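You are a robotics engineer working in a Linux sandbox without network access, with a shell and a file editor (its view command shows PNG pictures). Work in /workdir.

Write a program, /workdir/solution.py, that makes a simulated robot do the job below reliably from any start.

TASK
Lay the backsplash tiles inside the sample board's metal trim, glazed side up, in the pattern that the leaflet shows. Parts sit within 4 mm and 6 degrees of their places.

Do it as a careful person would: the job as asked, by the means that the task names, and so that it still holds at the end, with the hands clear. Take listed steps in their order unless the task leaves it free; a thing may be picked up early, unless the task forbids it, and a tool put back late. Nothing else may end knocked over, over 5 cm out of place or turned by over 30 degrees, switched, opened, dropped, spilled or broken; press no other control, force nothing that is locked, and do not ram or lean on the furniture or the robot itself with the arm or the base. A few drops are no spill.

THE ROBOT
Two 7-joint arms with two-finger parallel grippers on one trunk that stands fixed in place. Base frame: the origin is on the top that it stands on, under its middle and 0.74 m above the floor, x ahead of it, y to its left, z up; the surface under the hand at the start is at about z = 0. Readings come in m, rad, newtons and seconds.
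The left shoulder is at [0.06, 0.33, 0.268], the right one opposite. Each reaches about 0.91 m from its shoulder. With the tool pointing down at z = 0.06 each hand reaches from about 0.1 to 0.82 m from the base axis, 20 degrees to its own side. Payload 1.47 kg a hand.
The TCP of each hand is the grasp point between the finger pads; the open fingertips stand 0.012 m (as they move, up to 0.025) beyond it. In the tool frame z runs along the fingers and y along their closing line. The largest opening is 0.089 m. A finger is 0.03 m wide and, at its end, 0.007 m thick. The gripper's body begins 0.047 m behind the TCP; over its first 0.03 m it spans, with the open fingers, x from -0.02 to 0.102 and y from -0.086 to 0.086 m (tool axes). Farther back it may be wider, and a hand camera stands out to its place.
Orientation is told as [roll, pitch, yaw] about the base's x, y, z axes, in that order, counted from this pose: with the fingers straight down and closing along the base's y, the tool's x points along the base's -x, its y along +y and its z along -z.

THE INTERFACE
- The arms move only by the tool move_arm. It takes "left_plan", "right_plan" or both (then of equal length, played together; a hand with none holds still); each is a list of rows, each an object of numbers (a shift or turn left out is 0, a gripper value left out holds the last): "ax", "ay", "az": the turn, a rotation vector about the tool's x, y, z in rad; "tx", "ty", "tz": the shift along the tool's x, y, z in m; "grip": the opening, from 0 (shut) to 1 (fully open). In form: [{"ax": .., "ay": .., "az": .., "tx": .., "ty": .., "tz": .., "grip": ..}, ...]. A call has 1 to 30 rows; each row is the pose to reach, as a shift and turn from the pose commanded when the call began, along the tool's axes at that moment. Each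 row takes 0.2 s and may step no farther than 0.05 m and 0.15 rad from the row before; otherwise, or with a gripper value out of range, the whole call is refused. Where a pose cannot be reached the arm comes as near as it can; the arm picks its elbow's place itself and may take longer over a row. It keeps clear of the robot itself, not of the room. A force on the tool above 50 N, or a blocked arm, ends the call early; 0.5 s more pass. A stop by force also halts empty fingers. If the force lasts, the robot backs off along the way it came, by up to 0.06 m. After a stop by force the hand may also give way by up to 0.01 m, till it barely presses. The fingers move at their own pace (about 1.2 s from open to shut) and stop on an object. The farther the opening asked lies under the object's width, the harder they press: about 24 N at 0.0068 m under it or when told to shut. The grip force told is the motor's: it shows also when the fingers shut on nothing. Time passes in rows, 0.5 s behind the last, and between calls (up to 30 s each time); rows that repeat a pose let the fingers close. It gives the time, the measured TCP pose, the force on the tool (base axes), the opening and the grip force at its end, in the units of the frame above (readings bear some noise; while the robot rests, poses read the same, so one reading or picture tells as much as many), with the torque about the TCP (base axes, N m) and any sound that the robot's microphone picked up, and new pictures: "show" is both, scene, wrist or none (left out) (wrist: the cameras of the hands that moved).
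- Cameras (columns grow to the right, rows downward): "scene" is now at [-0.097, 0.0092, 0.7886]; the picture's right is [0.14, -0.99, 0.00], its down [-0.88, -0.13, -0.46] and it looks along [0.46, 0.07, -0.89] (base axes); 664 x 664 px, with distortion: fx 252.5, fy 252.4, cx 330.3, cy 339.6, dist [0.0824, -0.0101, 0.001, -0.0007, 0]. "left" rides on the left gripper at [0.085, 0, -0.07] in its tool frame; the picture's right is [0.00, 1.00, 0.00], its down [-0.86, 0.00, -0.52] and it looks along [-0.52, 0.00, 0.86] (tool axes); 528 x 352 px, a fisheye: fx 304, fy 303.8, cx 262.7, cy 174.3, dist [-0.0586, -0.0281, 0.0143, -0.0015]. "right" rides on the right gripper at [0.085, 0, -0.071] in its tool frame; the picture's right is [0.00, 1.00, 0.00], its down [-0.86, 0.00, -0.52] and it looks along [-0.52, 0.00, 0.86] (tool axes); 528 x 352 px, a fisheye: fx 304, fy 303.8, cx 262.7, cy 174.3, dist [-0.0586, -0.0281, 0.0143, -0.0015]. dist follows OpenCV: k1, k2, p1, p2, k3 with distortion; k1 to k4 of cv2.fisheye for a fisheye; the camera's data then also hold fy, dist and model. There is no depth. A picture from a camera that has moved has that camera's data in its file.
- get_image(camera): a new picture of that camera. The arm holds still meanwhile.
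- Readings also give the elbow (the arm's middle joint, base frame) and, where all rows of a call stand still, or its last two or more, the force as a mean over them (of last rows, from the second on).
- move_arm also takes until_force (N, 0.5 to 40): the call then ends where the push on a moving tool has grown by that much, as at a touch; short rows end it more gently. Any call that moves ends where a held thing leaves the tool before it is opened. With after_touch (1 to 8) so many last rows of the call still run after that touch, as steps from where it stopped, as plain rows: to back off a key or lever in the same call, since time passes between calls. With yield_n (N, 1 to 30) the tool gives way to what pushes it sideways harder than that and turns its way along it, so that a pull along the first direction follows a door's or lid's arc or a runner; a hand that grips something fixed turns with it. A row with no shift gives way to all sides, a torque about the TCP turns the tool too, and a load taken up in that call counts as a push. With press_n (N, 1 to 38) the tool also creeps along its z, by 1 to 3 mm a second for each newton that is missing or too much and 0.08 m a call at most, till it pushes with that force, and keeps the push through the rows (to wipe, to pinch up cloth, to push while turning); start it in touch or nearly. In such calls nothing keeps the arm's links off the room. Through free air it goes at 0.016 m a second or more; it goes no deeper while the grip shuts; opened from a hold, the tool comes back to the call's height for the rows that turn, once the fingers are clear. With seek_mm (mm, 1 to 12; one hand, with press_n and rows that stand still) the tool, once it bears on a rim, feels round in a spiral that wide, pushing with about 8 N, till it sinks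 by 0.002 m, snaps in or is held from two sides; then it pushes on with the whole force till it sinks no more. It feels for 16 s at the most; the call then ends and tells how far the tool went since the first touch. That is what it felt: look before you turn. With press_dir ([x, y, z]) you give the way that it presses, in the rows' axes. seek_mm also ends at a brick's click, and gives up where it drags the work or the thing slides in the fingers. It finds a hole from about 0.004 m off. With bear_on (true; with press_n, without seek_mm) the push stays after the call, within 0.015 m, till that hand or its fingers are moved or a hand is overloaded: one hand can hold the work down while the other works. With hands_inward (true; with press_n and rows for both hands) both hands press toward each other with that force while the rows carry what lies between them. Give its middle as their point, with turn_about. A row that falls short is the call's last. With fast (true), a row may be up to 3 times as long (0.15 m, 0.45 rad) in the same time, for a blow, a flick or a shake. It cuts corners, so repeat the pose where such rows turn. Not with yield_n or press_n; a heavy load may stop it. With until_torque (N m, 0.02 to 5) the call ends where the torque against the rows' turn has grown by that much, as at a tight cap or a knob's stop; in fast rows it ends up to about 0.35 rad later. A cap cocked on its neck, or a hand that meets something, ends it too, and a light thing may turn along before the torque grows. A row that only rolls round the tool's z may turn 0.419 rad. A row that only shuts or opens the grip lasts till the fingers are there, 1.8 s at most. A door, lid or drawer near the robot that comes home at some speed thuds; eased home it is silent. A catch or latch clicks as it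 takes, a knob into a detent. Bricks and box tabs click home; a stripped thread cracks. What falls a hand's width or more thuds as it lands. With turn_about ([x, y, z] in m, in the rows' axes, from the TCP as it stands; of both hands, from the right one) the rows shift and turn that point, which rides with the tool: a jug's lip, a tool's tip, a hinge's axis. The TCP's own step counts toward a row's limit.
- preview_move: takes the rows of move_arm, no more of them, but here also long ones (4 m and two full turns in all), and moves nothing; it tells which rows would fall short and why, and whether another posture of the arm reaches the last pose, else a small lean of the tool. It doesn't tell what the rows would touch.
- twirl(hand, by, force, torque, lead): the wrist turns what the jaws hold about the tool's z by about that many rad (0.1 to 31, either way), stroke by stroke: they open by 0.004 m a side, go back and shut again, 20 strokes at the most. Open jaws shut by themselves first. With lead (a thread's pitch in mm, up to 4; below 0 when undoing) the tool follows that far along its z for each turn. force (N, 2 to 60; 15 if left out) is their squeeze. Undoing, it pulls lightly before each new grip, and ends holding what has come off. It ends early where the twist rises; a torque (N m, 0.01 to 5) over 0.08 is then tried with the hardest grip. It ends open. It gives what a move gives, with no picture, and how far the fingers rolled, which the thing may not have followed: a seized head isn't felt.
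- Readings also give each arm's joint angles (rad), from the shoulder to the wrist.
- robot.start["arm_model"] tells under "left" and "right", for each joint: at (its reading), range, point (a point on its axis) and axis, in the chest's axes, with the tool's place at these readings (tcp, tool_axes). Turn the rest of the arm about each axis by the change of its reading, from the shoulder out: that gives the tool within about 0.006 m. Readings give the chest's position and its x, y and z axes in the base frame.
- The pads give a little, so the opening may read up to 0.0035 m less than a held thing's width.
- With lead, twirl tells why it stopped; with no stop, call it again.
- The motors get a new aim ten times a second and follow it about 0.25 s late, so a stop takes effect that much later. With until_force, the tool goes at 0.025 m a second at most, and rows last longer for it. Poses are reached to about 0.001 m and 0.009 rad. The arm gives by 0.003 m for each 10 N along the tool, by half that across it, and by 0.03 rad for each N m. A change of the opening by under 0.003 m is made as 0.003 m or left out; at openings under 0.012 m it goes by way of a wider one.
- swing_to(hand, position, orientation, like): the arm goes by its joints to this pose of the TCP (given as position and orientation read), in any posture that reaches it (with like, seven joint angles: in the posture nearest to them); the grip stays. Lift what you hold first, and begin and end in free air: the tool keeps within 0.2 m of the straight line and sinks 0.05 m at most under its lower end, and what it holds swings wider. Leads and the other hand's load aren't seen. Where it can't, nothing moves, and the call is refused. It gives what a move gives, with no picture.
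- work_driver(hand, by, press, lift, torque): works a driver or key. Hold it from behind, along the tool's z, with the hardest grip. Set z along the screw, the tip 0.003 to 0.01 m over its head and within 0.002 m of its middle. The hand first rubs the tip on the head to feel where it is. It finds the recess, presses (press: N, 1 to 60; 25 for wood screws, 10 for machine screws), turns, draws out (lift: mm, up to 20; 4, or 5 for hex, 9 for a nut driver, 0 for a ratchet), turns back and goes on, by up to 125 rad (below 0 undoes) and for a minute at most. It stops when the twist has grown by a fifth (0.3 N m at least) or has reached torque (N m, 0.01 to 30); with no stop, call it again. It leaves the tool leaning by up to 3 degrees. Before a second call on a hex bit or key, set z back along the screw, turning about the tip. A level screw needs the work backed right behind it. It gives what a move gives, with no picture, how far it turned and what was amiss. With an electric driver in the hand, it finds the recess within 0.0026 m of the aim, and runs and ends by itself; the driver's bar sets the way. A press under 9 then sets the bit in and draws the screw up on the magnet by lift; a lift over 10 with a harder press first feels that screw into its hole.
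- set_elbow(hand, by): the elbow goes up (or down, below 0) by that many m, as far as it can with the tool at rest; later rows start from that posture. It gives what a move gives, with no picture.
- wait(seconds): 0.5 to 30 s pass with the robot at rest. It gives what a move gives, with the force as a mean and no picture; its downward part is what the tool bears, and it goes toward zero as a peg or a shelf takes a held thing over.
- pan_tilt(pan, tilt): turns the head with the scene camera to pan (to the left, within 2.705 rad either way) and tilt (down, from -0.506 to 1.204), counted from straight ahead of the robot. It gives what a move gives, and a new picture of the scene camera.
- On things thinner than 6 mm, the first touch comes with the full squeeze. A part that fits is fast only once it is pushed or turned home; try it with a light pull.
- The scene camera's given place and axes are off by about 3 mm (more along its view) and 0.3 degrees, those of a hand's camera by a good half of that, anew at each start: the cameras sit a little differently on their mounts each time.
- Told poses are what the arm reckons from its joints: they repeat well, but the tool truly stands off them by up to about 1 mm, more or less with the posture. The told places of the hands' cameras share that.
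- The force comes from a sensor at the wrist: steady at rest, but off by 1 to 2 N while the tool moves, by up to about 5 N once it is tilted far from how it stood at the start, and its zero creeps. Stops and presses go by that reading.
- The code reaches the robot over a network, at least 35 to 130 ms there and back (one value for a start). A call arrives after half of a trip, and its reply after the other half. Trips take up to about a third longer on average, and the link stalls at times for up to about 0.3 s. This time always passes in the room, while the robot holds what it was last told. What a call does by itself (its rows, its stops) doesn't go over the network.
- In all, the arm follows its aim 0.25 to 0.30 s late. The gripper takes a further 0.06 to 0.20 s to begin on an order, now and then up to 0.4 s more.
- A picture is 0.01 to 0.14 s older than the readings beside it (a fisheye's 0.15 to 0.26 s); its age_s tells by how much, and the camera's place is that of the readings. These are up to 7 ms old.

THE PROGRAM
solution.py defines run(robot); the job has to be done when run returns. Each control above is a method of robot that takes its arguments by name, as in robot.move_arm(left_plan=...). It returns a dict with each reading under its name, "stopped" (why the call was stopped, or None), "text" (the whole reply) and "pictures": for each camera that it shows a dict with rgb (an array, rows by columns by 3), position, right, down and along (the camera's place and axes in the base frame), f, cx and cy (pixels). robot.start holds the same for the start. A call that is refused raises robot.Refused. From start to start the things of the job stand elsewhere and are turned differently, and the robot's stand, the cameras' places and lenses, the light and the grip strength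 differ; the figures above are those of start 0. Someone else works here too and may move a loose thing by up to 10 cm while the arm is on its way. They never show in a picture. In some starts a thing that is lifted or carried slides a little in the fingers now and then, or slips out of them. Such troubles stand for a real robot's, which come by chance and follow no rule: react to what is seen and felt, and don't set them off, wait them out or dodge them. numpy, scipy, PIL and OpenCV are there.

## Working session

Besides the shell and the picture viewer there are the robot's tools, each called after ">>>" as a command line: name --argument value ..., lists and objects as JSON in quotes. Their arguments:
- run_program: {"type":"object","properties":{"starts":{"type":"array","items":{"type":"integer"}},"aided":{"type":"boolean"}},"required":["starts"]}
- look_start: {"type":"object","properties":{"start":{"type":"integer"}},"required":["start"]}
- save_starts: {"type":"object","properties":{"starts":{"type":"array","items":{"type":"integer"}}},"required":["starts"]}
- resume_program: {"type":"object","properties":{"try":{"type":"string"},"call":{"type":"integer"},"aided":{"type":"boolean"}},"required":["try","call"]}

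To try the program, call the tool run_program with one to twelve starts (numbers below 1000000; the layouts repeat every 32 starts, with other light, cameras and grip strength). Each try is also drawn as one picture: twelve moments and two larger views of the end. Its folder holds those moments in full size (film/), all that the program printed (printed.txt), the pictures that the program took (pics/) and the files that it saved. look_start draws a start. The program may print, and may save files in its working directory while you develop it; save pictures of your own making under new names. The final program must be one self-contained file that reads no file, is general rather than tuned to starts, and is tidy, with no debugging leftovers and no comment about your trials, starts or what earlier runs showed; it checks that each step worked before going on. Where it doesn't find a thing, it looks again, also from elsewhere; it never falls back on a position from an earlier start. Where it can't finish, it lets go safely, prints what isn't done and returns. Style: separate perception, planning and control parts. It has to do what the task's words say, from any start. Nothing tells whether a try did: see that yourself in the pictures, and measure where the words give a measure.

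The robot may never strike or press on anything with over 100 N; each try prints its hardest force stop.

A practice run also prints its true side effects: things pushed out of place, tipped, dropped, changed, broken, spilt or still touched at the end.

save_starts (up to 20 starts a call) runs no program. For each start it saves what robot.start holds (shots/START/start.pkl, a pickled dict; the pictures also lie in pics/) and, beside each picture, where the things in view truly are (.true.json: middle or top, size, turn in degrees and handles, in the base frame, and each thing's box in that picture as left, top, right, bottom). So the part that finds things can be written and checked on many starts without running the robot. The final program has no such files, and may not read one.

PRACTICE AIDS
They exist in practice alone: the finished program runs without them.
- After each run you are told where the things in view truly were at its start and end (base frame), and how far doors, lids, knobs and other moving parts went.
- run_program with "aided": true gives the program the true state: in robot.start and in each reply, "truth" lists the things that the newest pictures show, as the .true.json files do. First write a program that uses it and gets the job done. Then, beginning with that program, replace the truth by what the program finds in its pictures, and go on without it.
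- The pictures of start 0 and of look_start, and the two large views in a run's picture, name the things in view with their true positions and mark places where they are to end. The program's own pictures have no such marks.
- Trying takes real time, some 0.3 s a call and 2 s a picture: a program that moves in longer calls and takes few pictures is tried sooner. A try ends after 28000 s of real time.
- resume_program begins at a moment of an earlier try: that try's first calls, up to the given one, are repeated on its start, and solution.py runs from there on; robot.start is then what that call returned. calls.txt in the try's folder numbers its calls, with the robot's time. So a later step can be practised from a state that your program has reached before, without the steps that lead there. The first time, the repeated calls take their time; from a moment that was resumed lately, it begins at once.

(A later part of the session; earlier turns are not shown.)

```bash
def choose_tiles(candidates, wanted, known=()):
    """The best candidates that aren't each other or a known tile, no more of each kind than wanted."""
    chosen = []
    for tile in sorted(candidates, key=lambda tile: -tile.quality):
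        same = any(gap_between(tile.outline, other.outline) < -0.012 and abs(tile.top - other.top) < 0.007
                   or tile.kind == other.kind and distance(tile.pose, other.pose) < 0.02
                   for other in [*chosen, *known])
        if tile.quality > LEAST_QUALITY and not same and sum(t.kind == tile.kind for t in chosen) < wanted[tile.kind]:
            chosen.append(tile)
    return chosen


'''
s=s.replace('''def ramp(''','''LEAST_QUALITY = 0.45


def ramp(''').replace("# ----------------------------------------------------------------------------\n\n\nLEAST","# ----------------------------------------------------------------------------\n\nLEAST")
open('p2b_find.py','w').write(s)
E
cat > p2c_close.py <<'E'
# ----------------------------------------------------------------------------
# Perception: measuring at close range
# ----------------------------------------------------------------------------

MOUNT_PLAY = [0.002] * 3 + [0.003] * 3


def calibrate_hand(views, board):
    """The board's pose and a hand camera's true mount, from views with different turns of the hand."""
    fits = []
    for pose in board_yaws(board):
        rough = EdgeFitter(views[:1], BOARD_EDGES, pose, planar(0.01, 0.05)).search(planar(0.014, 0.03)).refine()
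        fitter = EdgeFitter(views, BOARD_EDGES, rough.pose, planar(0.01, 0.05, 0.0003, 0.0005) + MOUNT_PLAY)
        fits.append(fitter.refine((6, 4, 2.5, 1.5, 1.0, 0.7)))
    return max(fits, key=lambda fit: fit.quality)


def calibrate_head(view, board):
    """The head camera's true mount, from the board at its known place."""
    fitter = EdgeFitter([view], BOARD_EDGES, board, [0] * 6 + [0.003] * 3 + [0.004] * 3)
    return fitter.search([0] * 6 + [0.012, 0.012]).refine().mount


def levelled(pose, z, about=(0.0, 0.0)):
    """The level pose at a height that agrees with this one at a point of its own."""
    return flat(*apply(pose, (*about, 0))[:2], z, yaw_of(pose)) @ flat(-about[0], -about[1])


def refit_board(view, board, tiles, about):
    """The board's pose as this view shows it around one of its points, or None if it isn't there."""
    blockers = [tile.corners for tile in tiles]
    fit = EdgeFitter([view], BOARD_EDGES, board, planar(0.0006, 0.002, 0.0005, 0.002), blockers).refine((2.5, 1.5, 1, 0.7))
    if fit.quality < 0.6:
        fitter = EdgeFitter([view], BOARD_EDGES, board, planar(0.005, 0.03, 0.0005, 0.002), blockers)
        wider = fitter.search(planar(0.008, 0.03)).refine()
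        fit = wider if wider.quality > fit.quality + 0.1 else fit
    return levelled(fit.pose, 0.0, about) if fit.quality > 0.42 else None


def refit_held(view, kind, expected):
    """The pose of the tile between the fingers, where it can slide and tip, or None if it isn't seen."""
    edges = tile_edges(kind)
    firm = EdgeFitter([view], edges, expected, (0.0007, 0.003, 0, 0, 0, 0.006)).search((0, 0.004)).refine()
    fitter = EdgeFitter([view], edges, expected, (0.0007, 0.01, 0.003, 0.08, 0, 0.006))
    slid = fitter.search((0, 0.014, 0.005, 0.2)).refine()
    best = slid if slid.quality > firm.quality + 0.08 else firm
    return best.pose if best.quality > 0.45 else None


E
python3 - <<'E'
s=open('/workdir/dev/p3a_paths.py').read()
s=s.replace('''TRAVEL_HEIGHT = 0.10
''','''TRAVEL_HEIGHT = 0.10
STAGING_RADIUS = 0.23

# Points on the outside of the gripper's body, its camera and the wrist, in the tool's frame.
HAND = np.vstack([at_height(rim_points(outline, 0.025), z) for outline, z in (
    (box(-0.02, -0.086, 0.02, 0.086), -0.047), (box(0.02, -0.025, 0.104, 0.025), -0.047),
    (box(-0.02, -0.05, 0.02, 0.05), 0.0), (box(-0.045, -0.06, 0.11, 0.06), -0.1),
    (disc((0, 0), 0.065), -0.16), (disc((0, 0), 0.075), -0.22))])
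''')
s=s.replace('''    @property
    def rest(self):''','''    def reaches(self, tool, margin=0.0):
        radius = self.polar(tool[:3, 3])[0]
        return NEAREST + margin < radius < FARTHEST - margin and abs(self.spin(tool)) < WRIST_RANGE

    @property
    def rest(self):''')
s=s.replace('''def divide(''','''def hand_room(scene, tool):
    """How far the hand keeps from the leaflet, the mast and what stands beyond the table's sides."""
    points = apply(tool, HAND)
    x, y, z = apply(inverse(scene.leaflet), points).T
    leaflet = np.max([z * np.sin(LEAFLET_LEAN) - y * np.cos(LEAFLET_LEAN), np.abs(x) - LEAFLET_WIDTH / 2,
                      z - LEAFLET_LENGTH * np.cos(LEAFLET_LEAN), y - LEAFLET_DEPTH], axis=0)
    mast = np.hypot(*points[:, :2].T) - MAST_RADIUS
    beyond = 0.15 - outside_by(scene.table, points)
    return float(min(leaflet.min(), mast.min(), beyond.min()))


def route(chain, scene, start, goal, height=TRAVEL_HEIGHT):
    """The legs of a free path: up, across and down. None if there is none."""
    def staged(pose, z):
        radius, bearing = chain.polar(pose[:3, 3])
        outward = STAGING_RADIUS - radius if radius < NEAREST - 0.01 else 0.0
        return shifted(raised(pose, z), (outward * np.cos(bearing), outward * np.sin(bearing), 0))

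    needed = min(0.02, hand_room(scene, start), hand_room(scene, goal)) - 0.003
    for z, bend in ((height, 0.0), (height, 0.07), (height, 0.15), (height + 0.1, 0.15), (0.33, 0.1)):
        crossing = chain.crossing(staged(start, z), staged(goal, z), bend)
        if min(hand_room(scene, pose) for pose in crossing) > needed:
            legs = [[raised(start, z)], [staged(start, z), *crossing, raised(goal, z)], [goal]]
            return legs[int(start[2, 3] > z - 0.003):2 + int(goal[2, 3] < z)]
    return None


def lookouts(chain, scene, point, z):
    """Poses from which the hand's camera sees a point of the table well."""
    radius, bearing = chain.polar(point)
    for height in (z, z + 0.07):
        for back, spin in ((0, 0), (0, 1.3), (0, -1.3), (0.03, 2.5), (0.03, -2.5), (0.08, 2.7), (0.08, -2.7)):
            pose = chain.pose_at(np.clip(radius - back, STAGING_RADIUS, FARTHEST - 0.05), bearing, height, spin)
            if hand_room(scene, pose) > 0.015:
                yield pose


def divide(''')
open('/workdir/dev/p3a_paths.py','w').write(s)
E
cat > p3b_steps.py <<'E'
# ----------------------------------------------------------------------------
# Planning: grasps, drags and the way into a slot
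# ----------------------------------------------------------------------------

# The joints between laid tiles leave no room for a finger, so a tile is held by the top of its
# sides only, and let go when it is in its slot with the fingertips just over its neighbours.
GRIP_DEPTH = 0.0045
FINGER_CLEARANCE = 0.0013
FINGER_WIDTH = 0.030
HOVER_HEIGHT = LAID_TOP + THICKNESS + 0.015

# "hold" is the tool's pose in the tile's frame. A carry without a slot sets its tile on the table.
Grasp = namedtuple("Grasp", "hold opening cost")
Carry = namedtuple("Carry", "side tile grasp target slot")
Drag = namedtuple("Drag", "side tile touch shift")


def finger_room(tool, opening, width, solids):
    """How far the open fingers keep from what they go down beside."""
    tips = apply(tool, [(x * FINGER_WIDTH / 2, y * width / 2, tip_reach(width)) for y in (-1, 1) for x in (-1, 1)])
    room = 0.02
    for sign, lowest in zip((-1, 1), tips[:, 2].reshape(2, 2).min(axis=1)):
        for solid in solids:
            if solid.top > lowest - 0.001:
                near, far = sorted(sign * np.array([width / 2, opening / 2 + 0.007 + 0.25 * (solid.top - lowest)]))
                section = at_height(box(-FINGER_WIDTH / 2, near, FINGER_WIDTH / 2, far), tip_reach(width))
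                room = min(room, gap_between(apply(tool, section)[::-1, :2], solid.outline))
    return room


def grasps(scene, tile, without, least_room=0.002):
    """The ways to grip a tile across its width where it lies."""
    kind = KINDS[tile.kind]
    solids = [solid for solid in scene.solids(without) if gap_between(tile.outline, solid.outline) < 0.05]
    found = []
    for heading in np.pi / 2 * np.array((1, -1, 0, 2) if kind.symmetry == 4 else (1, -1)):
        for along in kind.grips:
            hold = hand_pose((0, along, tip_reach(kind.width) - GRIP_DEPTH), heading)
            clear = hand_room(scene, tile.pose @ hold)
            for play in (0.014, 0.008) if clear > 0.004 else ():
                room = finger_room(tile.pose @ hold, kind.width + play, kind.width, solids)
                if room > least_room:
                    cost = (15 * abs(along - kind.grips[0]) + 40 * (0.014 - play) + 60 * max(0, 0.007 - room)
                            + 25 * max(0, 0.02 - clear) + sum(np.allclose(hold, old) for old in tile.tried))
                    found.append(Grasp(hold, kind.width + play, cost))
                    break
    return found


def strain(chain, scene, tool):
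    """A cost for working near the limits of an arm's reach, or None beyond them."""
    radius = chain.polar(tool[:3, 3])[0]
    other = np.linalg.norm(tool[:2, 3] - chain.base * [1, -1])
    clear = hand_room(scene, tool)
    if not chain.reaches(tool) or other < 0.16 or clear < 0.004:
        return None
    return (3 * max(0, radius - 0.58) + 15 * max(0, 0.225 - radius) + 10 * max(0, 0.24 - other)
            + 0.6 * max(0, abs(chain.spin(tool)) - 2.2) + 25 * max(0, 0.02 - clear))


def carries(scene, chains, tile, place, slot, without, at_work=None):
    """The ways to carry a tile to a place in one go, each with its cost."""
    found = []
    for grasp in grasps(scene, tile, without):
        for side, chain in chains.items():
            start = tile.pose @ grasp.hold
            taking = strain(chain, scene, start)
            for target in alike_poses(tile.kind, place) if taking is not None else ():
                goal = shifted(target @ grasp.hold, (0, 0, GRIP_DEPTH))
                putting = strain(chain, scene, goal)
                if putting is not None:
                    effort = distance(start, goal) + 0.08 * abs(chain.spin(goal) - chain.spin(start))
                    cost = grasp.cost + taking + putting + effort + 0.15 * (side != at_work)
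                    found.append((cost, Carry(side, tile, grasp, target, slot)))
    return found


def cheapest(options, count):
    return [step for _, step in sorted(options, key=lambda option: option[0])[:count]]


def on_table(scene, outline):
    return outside_by(scene.table, outline).max() < -0.025 and 0.0 < outline[:, 0].min() < outline[:, 0].max() < 0.66


def free_places(scene, tile, near):
    """Poses on the bare table with room around the tile, the nearest first."""
    solids = scene.solids(tile)
    points = area_points(scene.table, 0.03)
    poses = []
    for yaw in yaw_of(tile.pose) + np.arange(0, 2 * np.pi / KINDS[tile.kind].symmetry, np.pi / 4):
        outline = footprint(flat(0, 0, 0, yaw), KINDS[tile.kind].outline)
        room = np.min([gap_between(outline, solid.outline, points) for solid in solids], axis=0)
        poses += [flat(*point, THICKNESS, yaw) for point in points[room > 0.028] if on_table(scene, outline + point)]
    return sorted(poses, key=lambda pose: distance(pose, near))


def handovers(scene, chains, tile, slot):
    """Carries to a free place from which the tile can be laid with another grip or by the other arm."""
    place = scene.board @ slot_pose(PATTERN[slot])
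    if not any(strain(chain, scene, tile.pose @ grasp.hold) is not None
               for grasp in grasps(scene, tile, tile) for chain in chains.values()):
        return
    count = 0
    for spot in free_places(scene, tile, blend(flat(*tile.pose[:2, 3]), place, 0.5))[:400]:
        if distance(spot, tile.pose) < 0.02:
            continue
        onward = [cost for cost, _ in carries(scene, chains, Tile(tile.kind, spot), place, slot, tile)]
        if min(onward, default=9) < 1.3:
            for step in cheapest(carries(scene, chains, tile, spot, None, tile), 1):
                yield step
                count += 1
        if count >= 4:
            return


def touches(scene, chains, tile, shift):
    """Drags of a tile by this shift with the shut fingertips on its face, the hand leaning if it must."""
    kind = KINDS[tile.kind]
    middle = apply(tile.pose, (*kind.middle, 0))
    points = apply(tile.pose, at_height(area_points(inset(kind.outline, 0.008), 0.004), 0.0))
    ahead = np.append(shift, 0) / np.linalg.norm(shift)
    offsets = points - middle
    swerve = np.linalg.norm(offsets, axis=1) + 2 * np.abs(np.cross(offsets, ahead)[:, 2]) - 0.8 * offsets @ ahead
    options = []
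    for side, chain in chains.items():
        radii = np.linalg.norm(points[:, :2] - chain.base, axis=1)
        for least in (0.118, 0.126, 0.14):
            best = np.argmin(swerve + 50 * np.maximum(0, least - radii))
            radius, bearing = chain.polar(points[best])
            lean = 0.0 if radius > NEAREST + 0.01 else min(0.5, 0.1 + 4.5 * (NEAREST + 0.01 - radius))
            for spin in (1.57, -1.57, 0.0):
                tool = hand_pose((0, 0, 0), bearing + spin, lean * np.array([-np.sin(bearing), np.cos(bearing), 0]))
                corner = np.sign(np.round(-tool[2, :2], 2)) * (FINGER_WIDTH / 2, 0.007)
                touch = shifted(tool, points[best] - apply(tool, (*corner, tip_reach(0.0))))
                clear = min(hand_room(scene, touch), hand_room(scene, shifted(touch, (*shift, 0))))
                far = max(radius, chain.polar(points[best, :2] + shift)[0])
                if clear > 0.004 and far < FARTHEST and np.linalg.norm(points[best, :2] - chain.base * [1, -1]) > 0.2:
                    cost = swerve[best] + 0.1 * far + 0.02 * (spin == 0) + max(0, 0.02 - clear)
                    options.append((cost, Drag(side, tile, touch, shift)))
    return cheapest(options, 9)


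def drags_to_free(scene, chains, tile):
    """Drags that bring a tile to where it can be gripped."""
    bottom = tile.corners[:, 2].min()
    walls = [solid for solid in scene.solids(tile) if solid.top > bottom + 0.003]
    shifts = np.array([length * np.array([np.cos(angle), np.sin(angle)])
                       for length in np.arange(0.02, 0.29, 0.015) for angle in np.arange(24) * np.pi / 12])
    costs = np.linalg.norm(shifts, axis=1)
    for wall in walls:
        now = gap_between(tile.outline, wall.outline)
        gaps = np.min([gap_between(tile.outline, wall.outline, shifts * share) for share in np.linspace(0.1, 1, 10)], 0)
        movable = wall.top < PLATE_TOP - 0.003
        costs += 6 * np.maximum(0, min(now, 0.015) - gaps) + (0.1 if movable else 9) * (gaps < min(now, 0.004) - 0.001)
    count = 0
    for shift in shifts[np.argsort(costs)][:(costs < 9).sum()]:
        moved = Tile(tile.kind, shifted(tile.pose, (*shift, 0)))
        if not on_table(scene, moved.outline):
            continue
        moved.pose = resting_pose(tile.kind, moved.pose, scene.supports(tile))
        handy = [chain for chain in chains.values() if STAGING_RADIUS < chain.polar(moved.pose[:3, 3])[0] < 0.65]
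        near_foot = min(np.linalg.norm(moved.pose[:2, 3] - foot) for foot in scene.feet) < STAGING_RADIUS
        if not near_foot and any(strain(chain, scene, moved.pose @ grasp.hold) is not None and grasp.cost < 0.1
                                 for grasp in grasps(scene, moved, tile, 0.008) for chain in handy):
            yield from touches(scene, chains, tile, shift)
            count += 1
            if count >= 3:
                return


def pocket_gaps(scene, slot, shifts):
    """The gaps to the trim and to each laid tile that a slot's tile has at each of these shifts."""
    outline = footprint(slot_pose(PATTERN[slot]), KINDS[PATTERN[slot].kind].outline)
    others = [footprint(pose, KINDS[PATTERN[index].kind].outline) for index, pose in scene.laid.items() if index != slot]
    return np.array([gap_between(outline, other, shifts) for other in TRIM_BARS + others])


def entry_and_seat(scene, slot):
    """Two shifts from a slot's place: where its tile goes in with most play, and where it is left."""
    shifts = area_points(box(-0.004, -0.004, 0.004, 0.004), 0.0002)
    gaps = pocket_gaps(scene, slot, shifts)
    astray = np.linalg.norm(shifts - PATTERN[slot].snug, axis=1) / 0.001
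    too_far = 100 * (np.linalg.norm(shifts, axis=1) > 0.0026)
    seat = shifts[np.argmin(np.exp(-gaps / 0.0003).clip(0, 20).sum(axis=0) + astray ** 2 + too_far)]
    entry = shifts[np.argmin(np.exp(-gaps / 0.0008).sum(axis=0) + (np.linalg.norm(shifts - seat, axis=1) / 0.015) ** 2)]
    return entry, seat


def misplacement(slot, pose):
    """How far a pose on the board is from a slot's place, and by how much it is turned."""
    place = slot_pose(PATTERN[slot])
    return distance(pose, place), abs(wrap(yaw_of(nearest_alike(PATTERN[slot].kind, pose, place)) - yaw_of(place)))


def is_seated(slot, pose):
    shift, turn = misplacement(slot, pose)
    return shift < 0.0033 and turn < np.radians(4.5) and tilt_of(pose) < 0.04 and abs(pose[2, 3] - LAID_TOP) < 0.002


def next_steps(scene, chains, slot, at_work):
    """Steps that bring a slot nearer to being filled, the preferred ones first."""
    kind = PATTERN[slot].kind
    place = scene.board @ slot_pose(PATTERN[slot])
    strays = [tile for tile in scene.loose if scene.on_board(tile)]
    tiles = [tile for tile in strays if tile.kind == kind] or [tile for tile in scene.loose if tile.kind == kind]
    for tile in strays:
        if tile.kind != kind and gap_between(tile.outline, Tile(kind, place).outline) < 0:
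            yield from handovers(scene, chains, tile, [other.kind for other in PATTERN].index(tile.kind))
            yield from drags_to_free(scene, chains, tile)
            return
    slides = []
    for tile in tiles:
        shift, turn = misplacement(slot, inverse(scene.board) @ tile.pose)
        if shift < 0.03 and turn < 0.12:
            seat = scene.board @ slot_pose(PATTERN[slot], entry_and_seat(scene, slot)[1])
            slides += touches(scene, chains, tile, (seat - tile.pose)[:2, 3])
    if slides and slides[0].tile.tried.count(None) < 2:
        yield from slides
    yield from cheapest([option for tile in tiles for option in carries(scene, chains, tile, place, slot, tile, at_work)], 8)
    for tile in tiles:
        yield from handovers(scene, chains, tile, slot)
    yield from slides
    for tile in sorted(tiles, key=lambda tile: (len(tile.tried), -min(np.linalg.norm(tile.pose[:2, 3] - scene.feet, axis=1)))):
        yield from drags_to_free(scene, chains, tile)


def carry_height(scene, tile, hold):
    """The TCP's height at which a held tile passes over all that lies on the table."""
    highest = max(solid.top for solid in scene.supports(tile))
    return max(highest, LAID_TOP) + HOVER_HEIGHT - LAID_TOP + hold[2, 3]


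def look_pose(grip):
    """Where the hand stops over a grip, with its fingertips clear of the board, to look."""
    return raised(grip, max(grip[2, 3] + 0.03, LAID_TOP + 0.036))


def whole_path(chain, scene, start, step):
    """All that the hand goes through for a step, or None if there is no free way."""
    if isinstance(step, Drag):
        there = route(chain, scene, start, step.touch)
        return there and there + [[shifted(step.touch, (*step.shift, 0))]]
    grip = step.tile.pose @ step.grasp.hold
    there = route(chain, scene, start, grip)
    onward = route(chain, scene, grip, shifted(step.target @ step.grasp.hold, (0, 0, GRIP_DEPTH)),
                   carry_height(scene, step.tile, step.grasp.hold))
    return there and onward and there + onward


def lowest_fingertip(tool, width):
    corners = [(x * FINGER_WIDTH / 2, y * width / 2, tip_reach(width)) for x in (-1, 1) for y in (-1, 1)]
    return float(apply(tool, corners)[:, 2].min())


def release_pose(target, held, width):
    """The tool's pose that has the held tile over its target and the fingertips just over the target's face."""
    tool = target @ inverse(held)
    return shifted(tool, (0, 0, max(0.0, target[2, 3] + FINGER_CLEARANCE - lowest_fingertip(tool, width))))


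E
python3 - <<'E'
s=open('/workdir/dev/p4a_arm.py').read()
s=s.replace("divide(start, legs, 0.15, 0.9)","divide(start, legs, 0.2, 1.0)")
s=s.replace("        self.calibrated = False\n","")
open('/workdir/dev/p4a_arm.py','w').write(s)
E
cat > p4b_job.py <<'E'
# ----------------------------------------------------------------------------
# Control: the job
# ----------------------------------------------------------------------------


class CannotFinish(Exception):
    pass


class Job:
    STEPS_PER_SLOT = 10

    def __init__(self, robot):
        self.link = Link(robot)
        self.arms = {side: Arm(self.link, side) for side in ("left", "right")}
        self.chains = {side: arm.chain for side, arm in self.arms.items()}
        self.head_mount = np.eye(4)
        self.woods = {}
        self.scene = None
        self.at_work = None

    # Moving about

    def travel(self, arm, goal, height=TRAVEL_HEIGHT, **options):
        """Takes a hand to a pose on a free path, and tells whether it got there."""
        legs = route(arm.chain, self.scene, arm.pose, goal, height)
        return legs is not None and not arm.follow(legs, **options)

    def park(self, arm):
        if np.linalg.norm((arm.pose - arm.chain.rest)[:3, 3]) < 0.02:
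            return
        if self.scene is None or not self.travel(arm, arm.chain.rest, opening=FULL_OPENING):
            arm.go(raised(arm.pose, 0.3), opening=FULL_OPENING)
            arm.swing(arm.chain.rest)

    def use(self, side):
        """The arm of this side, with the other one out of its way."""
        for other in self.arms.values():
            if other.name != side:
                self.park(other)
        self.at_work = side
        return self.arms[side]

    # Looking

    def look(self, arm=None, masked=False):
        """A new view from a hand's camera, or from the head's."""
        camera = arm.name if arm else "scene"
        view = View(self.link.picture(camera), arm.mount if arm else self.head_mount)
        if arm:
            view.hide_fingers(arm.pose, arm.opening)
        if masked:
            self.mask(view)
        if camera not in self.woods:
            self.woods[camera] = wood_colour(view)
        view.wood = self.woods[camera]
        return view

    def mask(self, view):
        for arm in self.arms.values():
            view.hide_arm(arm.bones)
        if self.scene:
            view.hide_leaflet(self.scene.leaflet)

    def peek(self, point, z=0.16, side=None):
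        """A view of a point of the table from a hand's camera, or None if no hand gets there."""
        def nearness(name):
            return self.chains[name].polar(point)[0] - 0.2 * (name == self.at_work)

        for name in [side] if side else sorted(self.arms, key=nearness):
            arm = self.use(name)
            for pose in lookouts(arm.chain, self.scene, point, z):
                legs = route(arm.chain, self.scene, arm.pose, pose)
                if legs and arm.can_follow(legs) and not arm.follow(legs, opening=FULL_OPENING):
                    return self.look(arm, masked=True)
        return None

    def overview(self):
        """Views of the whole table, with both arms out of the way."""
        for arm in self.arms.values():
            self.park(arm)
        return [self.look(arm, masked=True) for arm in (None, *self.arms.values())]

    def find_fixtures(self, views):
        """Finds the board and the leaflet, if need be with the head turned another way."""
        board, leaflet = find_board(views[:1]), find_leaflet(views[0])
        for pan, tilt in ((0.0, 1.0), (0.3, 1.15), (-0.3, 1.15)):
            if board is None or leaflet is None:
                self.link.call("pan_tilt", pan=pan, tilt=tilt)
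                views[0] = self.look(masked=True)
                board = find_board(views) if board is None else board
                leaflet = find_leaflet(views[0]) if leaflet is None else leaflet
        if board is None or leaflet is None:
            raise CannotFinish("the board wasn't found" if board is None else "no leaflet with the known plan was found")
        return board, leaflet

    def calibrate(self, arm):
        """Looks at the empty board from three sides, which tells where the hand's camera really sits."""
        arm.mount = np.eye(4)
        views = []
        for z, spin in ((0.2, 1.6), (0.11, 0.0), (0.2, -1.6)):
            poses = [arm.chain.pose_over(self.scene.board[:3, 3], z + up, spin) for up in (0.0, 0.04, 0.08)]
            pose = next((pose for pose in poses if hand_room(self.scene, pose) > 0.025), None)
            if pose is not None and self.travel(arm, pose, opening=FULL_OPENING):
                views.append(self.look(arm))
        fit = calibrate_hand(views, self.scene.board) if len(views) > 1 else None
        if fit is None or fit.quality < 0.6:
            return False
        arm.mount, self.scene.board = fit.mount, levelled(fit.pose, 0.0)
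        return True

    def survey(self):
        for _ in range(3):
            views = self.overview()
            board, leaflet = self.find_fixtures(views)
            self.scene = Scene(board, leaflet, find_table(views[0]), [chain.base for chain in self.chains.values()])
            if all(self.calibrate(self.use(side)) for side in self.arms):
                break
        else:
            raise CannotFinish("the board couldn't be measured")
        self.park(self.arms[self.at_work])
        self.head_mount = self.head_mount @ calibrate_head(self.look(masked=True), self.scene.board)
        leaflet = find_leaflet(self.look())
        self.scene.leaflet = self.scene.leaflet if leaflet is None else leaflet
        self.note_tiles(self.overview(), also_on_board=False)

    def refind_board(self):
        views = self.overview()
        board = find_board(views)
        if board is not None:
            board = max(board_yaws(board), key=lambda pose: np.cos(yaw_of(pose) - yaw_of(self.scene.board)))
            self.scene.board = board
            view = self.peek(board[:3, 3], 0.2)
            board = refit_board(view, board, self.scene.laid_tiles(), (0, 0)) if view else None
        if board is None:
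            raise CannotFinish("the board isn't where it was, and wasn't found again")
        self.scene.board = board

    def missing(self):
        """How many tiles of each kind are neither laid nor known to lie about."""
        counts = dict.fromkeys(KINDS, 0)
        for index, slot in enumerate(PATTERN):
            counts[slot.kind] += index not in self.scene.laid
        for tile in self.scene.loose:
            counts[tile.kind] -= 1
        return counts

    def note_tiles(self, views, also_on_board=True):
        """Adds the missing tiles that these views show to the loose ones."""
        wanted = self.missing()
        kinds = [kind for kind in wanted if wanted[kind] > 0]
        candidates = []
        for view in views:
            reach = 0.1 + view.origin[2] * (0.85 if view.fisheye else 2.0)
            middle = (view.origin + view.pose[:3, 2] * view.origin[2] * 0.7)[:2]
            low, high = np.maximum(middle - reach, self.scene.table[0]), np.minimum(middle + reach, self.scene.table[2])
            candidates += spot_tiles(view, kinds, box(*low, *high), self.scene, also_on_board)
        self.scene.loose += choose_tiles(candidates, wanted, self.scene.loose + self.scene.laid_tiles())

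    def search(self, kind, near=None):
        """Looks for a missing tile: near where it was, then over the whole table, then from more places."""
        count = self.missing()[kind]
        places = [(0.3, 0.0), (0.2, 0.2), (0.2, -0.2), (0.45, 0.35), (0.45, -0.35), (0.15, 0.5), (0.15, -0.5),
                  (0.5, 0.0), (0.6, 0.5), (0.6, -0.5), (0.05, 0.15), (0.05, -0.15)]
        looks = [lambda: [self.peek(near, 0.2)]] * (near is not None) + [self.overview]
        for look in looks + [lambda place=place: [self.peek(np.array(place), 0.22)] for place in places]:
            self.note_tiles([view for view in look() if view])
            if self.missing()[kind] < count:
                return True
        return False

    def lose(self, tile, near):
        self.scene.loose.remove(tile)
        if self.search(tile.kind, near):
            for other in self.scene.loose:
                if other.kind == tile.kind and not other.tried and distance(other.pose, tile.pose) < 0.15:
                    other.tried = list(tile.tried)

    def update(self, view, tile, shift=0.009, turn=0.12):
        """Measures a loose tile anew near where it is thought to be, and tells whether it is there."""
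        found = locate_tile(view, tile.kind, tile.pose, self.scene.supports(tile), shift, turn)
        if found.quality > LEAST_QUALITY:
            tile.pose = found.pose
        return found.quality > LEAST_QUALITY

    def update_or_search(self, view, tile, **reach):
        if view is None or not self.update(view, tile, **reach):
            self.lose(tile, tile.pose[:3, 3])
            return False
        return True

    def update_board(self, view, slot, held=()):
        board = refit_board(view, self.scene.board, [*self.scene.laid_tiles(), *held], PATTERN[slot][1:3])
        if board is not None:
            self.scene.board = board
        return board is not None

    # Handling a tile

    def is_holding(self, arm, tile):
        return abs(arm.opening - KINDS[tile.kind].width) < 0.004 and arm.reading("grasp_force") > 5

    def pick(self, arm, tile, grasp):
        """Grips a tile where it lies. Returns its pose in the tool's frame, or None."""
        planned, width = tile.pose, KINDS[tile.kind].width
        if not self.travel(arm, look_pose(planned @ grasp.hold), opening=grasp.opening):
            tile.tried.append(grasp.hold)
            return None
        view = self.look(arm)
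        if not self.update_or_search(view, tile):
            return None
        for other in self.scene.loose:
            if other is not tile and gap_between(other.outline, tile.outline) < 0.04:
                self.update(view, other)
        grip = tile.pose @ grasp.hold
        if finger_room(grip, grasp.opening, width, self.scene.solids(tile)) < 0.001 or hand_room(self.scene, grip) < 0.002:
            return None
        tile.tried.append(grasp.hold)
        if not arm.follow([[shifted(grip, (0, 0, 0.012))], [grip]], step=0.005, until_force=4):
            arm.settle(grip, 0.0007, 2)
            arm.grip(0.0)
            if self.is_holding(arm, tile):
                error = apply(inverse(grip), arm.pose[:3, 3]) * (1, 0, 1)
                return inverse(grasp.hold @ frame(error))
            arm.grip(grasp.opening)
        arm.go(look_pose(grip))
        return None

    def set_down(self, arm, tile, held, target):
        """Sets the held tile on the table, or on whatever it meets first, and lets go."""
        tool = target @ inverse(held)
        self.travel(arm, raised(tool, carry_height(self.scene, tile, inverse(held))), 0.0, step=0.03)
        if self.is_holding(arm, tile):
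            arm.go(tool, step=0.005, until_force=3)
        tile.pose = arm.pose @ held
        arm.grip(KINDS[tile.kind].width + 0.01)
        arm.go(raised(arm.pose, 0.13))
        tile.pose = resting_pose(tile.kind, tile.pose, self.scene.supports(tile))
        self.update_or_search(self.look(arm), tile)

    def measure_hold(self, arm, tile, held, slot):
        """Measures the held tile and the board in one picture. Returns the tile's pose in the tool's frame."""
        view = self.look(arm)
        pose = refit_held(view, tile.kind, arm.pose @ held)
        if pose is None or not self.update_board(view, slot, [Tile(tile.kind, pose)]):
            return None
        return inverse(arm.pose) @ pose

    def insert(self, arm, tile, held, slot):
        """Lowers the held tile into its slot. Returns its pose in the tool's frame, and whether it is in."""
        width = KINDS[tile.kind].width
        for dodge in 0.001 * np.array([(0, 0), (0, 0), (0, 1), (0, -1), (1, 0), (-1, 0)]):
            measured = self.measure_hold(arm, tile, held, slot) if self.is_holding(arm, tile) else None
            if measured is None:
                break
            held = measured
            entry = self.scene.board @ slot_pose(PATTERN[slot], entry_and_seat(self.scene, slot)[0] + dodge)
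            tool = release_pose(nearest_alike(tile.kind, entry, arm.pose @ held), held, width)
            lift = (tool @ held)[2, 3] - LAID_TOP
            if tilt_of(tool) > 0.15 or lift > TRIM_TOP - PLATE_TOP - 0.001:
                break
            over = shifted(tool, (0, 0, THICKNESS - lift + 0.003))
            if not arm.go(over, step=0.005, until_force=3):
                arm.settle(over)
                arm.go(tool, step=0.002, until_force=2.5)
                if arm.pose[2, 3] < tool[2, 3] + 0.0016:
                    return held, True
            arm.go(shifted(arm.pose, (0, 0, 0.012)), step=0.006)
        return held, False

    def seat(self, arm, tile, held, slot):
        """Slides the held tile to its place within the slot, lets go and checks how it lies."""
        width = KINDS[tile.kind].width
        measured = self.measure_hold(arm, tile, held, slot) if self.is_holding(arm, tile) else None
        held = held if measured is None else measured
        place = self.scene.board @ slot_pose(PATTERN[slot], entry_and_seat(self.scene, slot)[1])
        arm.settle(release_pose(nearest_alike(tile.kind, place, arm.pose @ held), held, width))
        released = levelled(inverse(self.scene.board) @ arm.pose @ held, LAID_TOP)
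        arm.grip(width + 0.008)
        arm.go(raised(arm.pose, 0.125), step=0.02, opening=FULL_OPENING)
        view = self.look(arm)
        self.update_board(view, slot, [Tile(tile.kind, self.scene.board @ released)])
        tile.pose = self.scene.board @ released
        if self.update_or_search(view, tile, shift=0.003, turn=0.04):
            seen = inverse(self.scene.board) @ tile.pose
            if is_seated(slot, seen) and distance(seen, released) < 0.0015:
                tile.pose = self.scene.board @ blend(released, seen, 0.5)

    def carry(self, arm, step):
        tile = step.tile
        held = self.pick(arm, tile, step.grasp)
        if held is None:
            return
        source = tile.pose
        height = carry_height(self.scene, tile, inverse(held))
        hover = raised(step.target @ inverse(held), height)
        arm.go(shifted(arm.pose, (0, 0, 0.014)), step=0.007)
        arrived = self.is_holding(arm, tile) and self.travel(arm, hover, height, step=0.03)
        inserted = False
        if arrived and step.slot is not None:
            held, inserted = self.insert(arm, tile, held, step.slot)
        if inserted:
            self.seat(arm, tile, held, step.slot)
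        elif not self.is_holding(arm, tile):
            near = (arm.pose @ held)[:3, 3]
            arm.go(raised(arm.pose, TRAVEL_HEIGHT))
            self.lose(tile, near)
        elif step.slot is None:
            self.set_down(arm, tile, held, step.target)
        else:
            self.set_aside(arm, tile, held, source)
            self.check_board()

    def set_aside(self, arm, tile, held, source):
        """Sets the held tile where it came from, or on a free place if it came off the board."""
        places = [source] if abs(source[2, 3] - THICKNESS) < 0.002 else []
        for place in places + free_places(self.scene, tile, arm.pose):
            if strain(arm.chain, self.scene, place @ inverse(held)) is not None:
                return self.set_down(arm, tile, held, place)
        return self.set_down(arm, tile, held, levelled(arm.pose @ held, THICKNESS))

    def drag(self, arm, step):
        """Slides a tile with the shut fingertips pressed on its face."""
        tile, planned = step.tile, step.tile.pose
        tile.tried.append(None)
        if not self.scene.on_board(tile):
            if not self.update_or_search(self.peek(planned[:3, 3], 0.14, arm.name), tile):
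                return
        touch = shifted(step.touch, (tile.pose - planned)[:3, 3])
        if not self.travel(arm, raised(touch, touch[2, 3] + 0.03), opening=0.0):
            return
        if arm.go(shifted(touch, (0, 0, -0.006)), step=0.003, until_force=2.5):
            start = arm.pose
            arm.go(shifted(start, (*step.shift, 0)), step=0.008, press_n=6, press_dir=(-start[2, :3]).tolist())
            tile.pose = shifted(tile.pose, (*(arm.pose - start)[:2, 3], 0))
        arm.go(shifted(arm.pose, (0, 0, 0.035)), step=0.015)
        self.update_or_search(self.peek(tile.pose[:3, 3], 0.14, arm.name), tile, shift=0.012, turn=0.3)

    # The job as a whole

    def claim(self, slot):
        """Counts a loose tile that lies properly in a slot as laid, and tells whether the slot is filled."""
        for tile in self.scene.loose:
            pose = inverse(self.scene.board) @ tile.pose
            if slot not in self.scene.laid and tile.kind == PATTERN[slot].kind and is_seated(slot, pose):
                self.scene.laid[slot] = pose
                self.scene.loose.remove(tile)
        return slot in self.scene.laid

    def take_step(self, slot):
        for step in next_steps(self.scene, self.chains, slot, self.at_work):
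            arm = self.use(step.side)
            legs = whole_path(arm.chain, self.scene, arm.pose, step)
            if legs and arm.can_follow(legs):
                (self.drag if isinstance(step, Drag) else self.carry)(arm, step)
                return True
        return False

    def fill(self, slot):
        kind = PATTERN[slot].kind
        for _ in range(self.STEPS_PER_SLOT):
            if self.claim(slot):
                return
            if not any(tile.kind == kind for tile in self.scene.loose):
                if not self.search(kind):
                    raise CannotFinish(f"no {kind} tile was found")
            elif not self.take_step(slot):
                self.scene.loose = []
                self.note_tiles(self.overview())
        if not self.claim(slot):
            raise CannotFinish(f"the {kind} tile of step {slot + 1} couldn't be laid")

    def check_board(self):
        """Looks at the board and at each laid tile. Those that don't lie properly count as loose again."""
        for side in (-1, 1):
            slots = [slot for slot in self.scene.laid if (slot > 5) == (side > 0)]
            if side > 0 and not slots:
                break
            view = self.view_of_board(0.07 * side, 3 if side < 0 else 7)
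            for slot in slots:
                self.check_tile(view, slot)

    def view_of_board(self, x, slot):
        for _ in range(2):
            view = self.peek(apply(self.scene.board, (x, 0, 0)), 0.17)
            if view and self.update_board(view, slot):
                return view
            self.refind_board()
        raise CannotFinish("the board couldn't be measured again")

    def check_tile(self, view, slot):
        pose = self.scene.laid.pop(slot)
        tile = Tile(PATTERN[slot].kind, self.scene.board @ pose)
        self.scene.loose.append(tile)
        if self.update(view, tile, 0.003, 0.04) and self.claim(slot):
            return
        tile.pose = self.scene.board @ pose
        if self.update_or_search(self.peek(tile.pose[:3, 3], 0.12), tile, shift=0.005, turn=0.06):
            self.claim(slot)

    def do(self):
        self.survey()
        for _ in range(4):
            for slot in range(len(PATTERN)):
                self.fill(slot)
            self.check_board()
            if len(self.scene.laid) == len(PATTERN):
                return
        raise CannotFinish("the tiles didn't stay in their places")

    def withdraw(self):
        """Sets down whatever a hand still holds, and parks both arms."""
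        for arm in self.arms.values():
            if arm.opening > 0.01 and arm.reading("grasp_force") > 5:
                arm.go(shifted(arm.pose, (0, 0, 0.03 - arm.pose[2, 3])), step=0.005, until_force=3)
                arm.grip(arm.opening + 0.01)
            self.park(arm)


def run(robot):
    job = Job(robot)
    try:
        job.do()
        print("All tiles are laid.")
    except (CannotFinish, robot.Refused) as trouble:
        laid = job.scene.laid if job.scene else {}
        left = ", ".join(f"{index + 1} ({slot.kind})" for index, slot in enumerate(PATTERN) if index not in laid)
        print(f"Not done: {trouble}. Tiles not laid: {left or 'none'}.")
    try:
        job.withdraw()
    except robot.Refused as trouble:
        print(f"Not done: the arms couldn't be parked: {trouble}")
E
python3 - <<'E'
s=open('/workdir/dev/p3b_steps.py').read()
s=s.replace("sum(np.allclose(hold, old) for old in tile.tried)","sum(np.allclose(hold, old) for old in tile.holds)")
s=s.replace("slides[0].tile.tried.count(None) < 2","slides[0].tile.drags < 2")
s=s.replace("(len(tile.tried), -min(","(tile.drags, -min(")
open('/workdir/dev/p3b_steps.py','w').write(s)
s=open('/workdir/dev/p1_model.py').read()
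s=s.replace("""class Tile:
""","""class Tile:
    \"\"\"A tile, with the holds and the number of drags that were tried on it.\"\"\"
""").replace("    tried: list = field(default_factory=list)\n","    holds: list = field(default_factory=list)\n    drags: int = 0\n")
open('/workdir/dev/p1_model.py','w').write(s)
s=open('/workdir/dev/p4b_job.py').read()
s=s.replace("tile.tried.append(None)","tile.drags += 1").replace("tile.tried.append(","tile.holds.append(")
s=s.replace("""        self.scene.loose.remove(tile)
        if self.search(tile.kind, near):
            for other in self.scene.loose:
                if other.kind == tile.kind and not other.tried and distance(other.pose, tile.pose) < 0.15:
                    other.tried = list(tile.tried)
""","""        self.scene.loose.remove(tile)
        known = len(self.scene.loose)
        self.search(tile.kind, near)
        for found in self.scene.loose[known:]:
            if found.kind == tile.kind:
                found.holds, found.drags = list(tile.holds), tile.drags
""")
open('/workdir/dev/p4b_job.py','w').write(s)
E
cat > x_log.py <<'E'


# ---- development log (not part of the final program)
import json as _json, time as _time, traceback as _tb
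_LOG, _TXT = [], []
def _d(p): return 'None' if p is None else '(%.1f %.1f %.1f | %.2f t%.1f)'%(*(p[:3,3]*1000),np.degrees(yaw_of(p)),np.degrees(tilt_of(p)))
def _f(p): return 'None' if p is None else str((p[:3,3]*1000).round(1))+str(np.degrees(Rotation.from_matrix(p[:3,:3]).as_rotvec()).round(1))
def _say(*a): _TXT.append(' '.join(map(str,a)))
def _fmt(x):
    if isinstance(x,Tile): return f'{x.kind}{_d(x.pose)}q{x.quality:.2f}'
    if isinstance(x,np.ndarray): return _d(x) if x.shape==(4,4) else str(x.round(4))
    if isinstance(x,Arm): return x.name
    if isinstance(x,Carry): return f'Carry {x.side} {_fmt(x.tile)} hold{_d(x.grasp.hold)} o{x.grasp.opening:.3f} c{x.grasp.cost:.2f} to{_d(x.target)} slot {x.slot}'
    if isinstance(x,Drag): return f'Drag {x.side} {_fmt(x.tile)} touch{_d(x.touch)} by {x.shift.round(4)}'
    if isinstance(x,Fit): return f'Fit{_d(x.pose)} mount {_f(x.mount)} q{x.quality:.2f}'
    if isinstance(x,(View,Scene)): return '.'
    if isinstance(x,(list,tuple)): return '['+', '.join(map(_fmt,x))+']' if not (x and isinstance(x[0],Solid)) else '.'
    return str(x)
_depth=[0]
def _trace(owner,name,args=True):
    f=owner[name] if isinstance(owner,dict) else getattr(owner,name)
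    def g(*a,**k):
        shown=' '.join(_fmt(x) for x in a if not isinstance(x,Job)) if args else ''
        if not isinstance(owner,dict): _say(' '*_depth[0]+name,shown)
        _depth[0]+=1
        try: r=f(*a,**k)
        finally: _depth[0]-=1
        if isinstance(owner,dict): _say(' '*_depth[0]+name,shown,'->',_fmt(r))
        elif r is not None: _say(' '*_depth[0]+'->',_fmt(r))
        return r
    if isinstance(owner,dict): owner[name]=g
    else: setattr(owner,name,g)
for _n in 'fill carry drag pick insert seat set_down set_aside lose search peek check_board check_tile refind_board calibrate'.split(): _trace(Job,_n)
for _n in 'calibrate_hand find_board find_leaflet find_table choose_tiles refit_board'.split(): _trace(globals(),_n,False)
for _n in ('refit_held','entry_and_seat'): _trace(globals(),_n)
_update=Job.update
def _upd(self,view,tile,*a,**k):
    b=tile.pose; f=locate_tile(view,tile.kind,tile.pose,self.scene.supports(tile),*(a or (k.get('shift',0.009),k.get('turn',0.12))))
    if f.quality>LEAST_QUALITY: tile.pose=f.pose
    _say(' '*_depth[0]+'update',tile.kind,_d(b),'->',_fmt(f),'on board',_d(inverse(self.scene.board)@f.pose) if self.scene.on_board(f) else '');return f.quality>LEAST_QUALITY
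Job.update=_upd
_settle=Arm.settle
def _st(self,pose,*a,**k):
    n=len(_LOG);e=inverse(pose)@self.pose;_settle(self,pose,*a,**k);_say(' '*_depth[0]+'settle',len(_LOG)-n,_f(e),'->',_f(inverse(pose)@self.pose))
Arm.settle=_st
_call=Link.call
def _lcall(self,name,**k):
    try: r=_call(self,name,**k)
    except self.robot.Refused as e:
        _LOG.append({'name':name,'refused':str(e)});_say(' '*_depth[0]+f'#{len(_LOG)} REFUSED',name,e);raise
    _LOG.append({'name':name,'args':k,'reply':{a:b for a,b in r.items() if a not in('pictures',)}})
    if name=='preview_move' and 'every row is in reach' not in r['text']: _say(' '*_depth[0]+f'#{len(_LOG)} preview:',r['text'][:300])
    if name=='get_image': _say(' '*_depth[0]+f'#{len(_LOG)} picture',k['camera'],'t',self.readings['time_s'])
    if r.get('stopped') or 'press_n' in k or 'sound' in str(r.keys()):
        h='left' if 'left_plan' in k else 'right'
        _say(' '*_depth[0]+f'#{len(_LOG)} stop:',r.get('stopped'),r.get(h+'_position'),'F',r.get(h+'_wrist_force'),'T',r.get(h+'_wrist_torque'),'w',r.get(h+'_grip_width'),[ (a,b) for a,b in r.items() if 'sound' in a])
    return r
Link.call=_lcall
_run=run
def run(robot):
    np.set_printoptions(suppress=True,linewidth=200)
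    try: _run(robot)
    except Exception: print(_tb.format_exc()[-900:])
    finally:
        open('trace.txt','w').write('\n'.join(_TXT)+'\n');_json.dump(_LOG,open('log.json','w'),default=lambda o:np.asarray(o).tolist())
        import pickle as _p; _p.dump(robot.start,open('start.pkl','wb'))
    c=lambda w:sum(l.strip().startswith(w) for l in _TXT)
    print({w:c(w) for w in('carry','drag','set_down','lose','check_board')},'stops',sum('stop:' in l for l in _TXT))
E
cat > build.sh <<'E'
#!/bin/bash
# build.sh: sol.py only; build.sh dev: solution.py with the dev log; build.sh go: final solution.py
cd /workdir/dev; cat p[0-9]*.py > sol.py
[ "$1" = "go" ] && cp sol.py ../solution.py
[ "$1" = "dev" ] && cat sol.py x_log.py $2 > ../solution.py
python3 -m pyflakes sol.py 2>/dev/null; python3 -c "import sol"
E
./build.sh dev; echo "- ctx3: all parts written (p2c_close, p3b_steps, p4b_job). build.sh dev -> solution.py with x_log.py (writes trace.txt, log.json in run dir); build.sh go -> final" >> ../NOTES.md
cat > t12.py <<'E'
from gd import *
import time,collections
for s in STARTS:
    G=gather(s);V=survey_views(s);C=chains(s);t0=time.time()
    b=find_board(V[:1]);l=find_leaflet(V[0]);tb=find_table(V[0])
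    f=calibrate_hand([wview(p) for tag,cam,p,rd in G if tag=='cal' and cam=='left'],b)
    sc=Scene(levelled(f.pose,0),l,tb,[c.base for c in C.values()])
    V[0].pose=V[0].told@calibrate_head(V[0],sc.board);sc.leaflet=find_leaflet(V[0])
    for v in V: v.hide_leaflet(sc.leaflet)
    J=Job.__new__(Job);J.scene=sc;J.note_tiles(V[:3],False);t1=time.time()
    T=true_tiles(s);err=[min(distance(p,t.pose) for k,p in T)*1000 for t in sc.loose]
    print(s,desc(inverse(true_board(s))@f.pose),round(f.quality,2),'table',tb[[0,2],1].round(2),round(np.ptp(tb[:,1]),3),len(err),np.round(err),round(min(t.quality for t in sc.loose),2),round(t1-t0,1))
    at=None;out=[]
    for i,sl in enumerate(PATTERN):
        for k in range(4):
            st=next((x for x in next_steps(sc,C,i,at) if whole_path(C[x.side],sc,C[x.side].rest,x)),None)
            if st is None: out.append('NONE');break
            at=st.side
            if isinstance(st,Drag): out.append(f'drag{st.shift.round(2)}t{tilt_of(st.touch):.2f}');st.tile.pose=shifted(st.tile.pose,(*st.shift,0))
            elif st.slot is None: out.append('hand'+at[0]);st.tile.pose=st.target
            else: out.append(at[0]+('%.1f'%st.grasp.cost if st.grasp.cost>0.05 else ''));sc.loose.remove(st.tile);sc.laid[i]=slot_pose(sl,entry_and_seat(sc,i)[1]);break
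    print('   ',' '.join(out),round(time.time()-t1,1))
    if s==0:
        for i in range(11):
            s2=Scene(sc.board,0,0,0,[],{k:v for k,v in sc.laid.items() if k<i});e,t=entry_and_seat(s2,i);print(i,e*1000,pocket_gaps(s2,i,e).min().round(4),t*1000,pocket_gaps(s2,i,t).min().round(4))
E
python3 t12.py
```

```text
0 (-0.5 1.4 -0.0 | 0.21 tilt 0.02) 0.8 table [-0.51  0.73] 1.24 11 [3. 1. 3. 2. 2. 3. 3. 2. 2. 2. 2.] 0.84 4.3
    r r r r l l l r l l drag[0.06 0.06]t0.42 l 0.5
0 [1.9 1.5] 0.0032 [ 0.1 -1.1] 0.0006
1 [ 0.3 -0.1] 0.0017 [-0.7  0.5] 0.0008
2 [2.5 0.1] 0.0016 [-0.5  0.1] 0.0004
3 [ 1.7 -1.5] 0.0032 [-0.9  0.9] 0.0006
4 [1.7 0.1] 0.0018 [-0.9 -0.7] 0.0006
5 [1.3 1.5] 0.0032 [-1.1 -0.7] 0.0008
6 [1.3 0.1] 0.0016 [-1.3  0.9] 0.0006
7 [1.7 0.1] 0.0018 [-1.1  0.1] 0.0008
8 [1.5 0.1] 0.0016 [-1.5  0.1] 0.0006
9 [-0.5  1.5] 0.002 [ 0.7 -1.1] 0.0006
10 [-0.7 -0.9] 0.0018 [-0.1 -0.1] 0.0016
1 (0.2 2.4 -0.0 | -0.14 tilt 0.03) 0.81 table [-0.66  0.56] 1.225 11 [2. 2. 2. 2. 2. 2. 1. 3. 2. 2. 2.] 0.86 4.6
    l l l l l l r drag[ 0.09 -0.15]t0.50 r r r r 0.5
2 (0.3 2.1 0.0 | 0.35 tilt 0.06) 0.75 table [-0.52  0.72] 1.23 11 [2. 2. 0. 2. 0. 2. 1. 3. 1. 1. 1.] 0.84 4.2
    r l l l l l l r0.2 r r drag[0.04 0.02]t0.25 l 0.4
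3 (-0.6 1.3 0.0 | -0.10 tilt 0.02) 0.84 table [-0.62  0.62] 1.235 11 [ 2.  1.  1.  1.  1.  1.  4.  0.  2.  1. 17.] 0.77 3.7
    r l l l r r r0.1 l r r drag[0.04 0.07]t0.34 l 0.4
4 (-1.1 0.7 0.0 | -0.01 tilt 0.02) 0.77 table [-0.61  0.61] 1.22 11 [2. 1. 1. 1. 3. 2. 2. 2. 3. 3. 4.] 0.87 3.5
    l r r r l l l l r0.2 l r 0.3
5 (0.4 0.3 -0.0 | -0.05 tilt 0.02) 0.82 table [-0.57  0.66] 1.23 11 [4. 1. 3. 1. 0. 1. 2. 1. 2. 1. 4.] 0.77 3.7
    r l r r r l l l0.2 l drag[-0.01 -0.03]t0.00 r l 0.4
6 (0.5 0.2 0.0 | -0.36 tilt 0.01) 0.78 table [-0.51  0.72] 1.23 11 [2. 3. 3. 3. 4. 2. 2. 3. 4. 2. 2.] 0.86 3.8
    r l l l r l r r r drag[-0.03 -0.04]t0.00 r drag[0.06 0.03]t0.25 drag[-0.01  0.02]t0.00 drag[-0.01  0.02]t0.00 drag[-0.01  0.02]t0.00 4.2
7 (-0.0 1.2 -0.0 | -0.49 tilt 0.02) 0.77 table [-0.62  0.61] 1.23 11 [1. 5. 4. 1. 4. 4. 4. 4. 4. 6. 2.] 0.87 3.7
    r r r r r r l l l l r 0.3
8 (-0.6 0.3 0.0 | 0.22 tilt 0.02) 0.81 table [-0.72  0.51] 1.225 11 [1. 1. 3. 3. 2. 3. 0. 2. 2. 1. 2.] 0.87 4.0
    r r r l r0.1 r l0.4 drag[ 0.07 -0.04]t0.35 r l l r 0.4
10 (0.6 1.3 0.0 | 0.19 tilt 0.03) 0.76 table [-0.52  0.73] 1.25 11 [2. 2. 3. 5. 3. 4. 6. 3. 1. 3. 2.] 0.69 3.9
    l l l l l l drag[0.07 0.07]t0.42 r drag[0.08 0.05]t0.45 l r r NONE 0.7
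11 (-0.9 0.7 0.0 | -0.05 tilt 0.03) 0.79 table [-0.67  0.56] 1.235 11 [1. 3. 1. 2. 2. 2. 2. 2. 2. 1. 2.] 0.82 3.8
    l l r r l0.5 r NONE NONE drag[0.1  0.06]t0.49 l r l 1.8
12 (-0.1 1.1 -0.0 | 0.31 tilt 0.02) 0.78 table [-0.61  0.62] 1.225 11 [1. 1. 3. 2. 4. 3. 1. 4. 4. 2. 2.] 0.85 3.9
    l l l l l l l r r r drag[0.1 0. ]t0.43 l 0.4
13 (-0.8 0.9 0.0 | -0.19 tilt 0.02) 0.79 table [-0.67  0.56] 1.23 11 [1. 1. 0. 1. 0. 1. 1. 1. 1. 1. 4.] 0.85 4.1
    l l l l r r r l0.2 r r r0.1 0.3
14 (1.3 1.6 -0.0 | -0.28 tilt 0.01) 0.79 table [-0.62  0.62] 1.245 11 [2. 5. 3. 2. 3. 4. 2. 5. 1. 2. 3.] 0.69 3.7
    drag[0.08 0.05]t0.47 r r r r r r l l l l drag[0.1  0.06]t0.38 l 0.6
```

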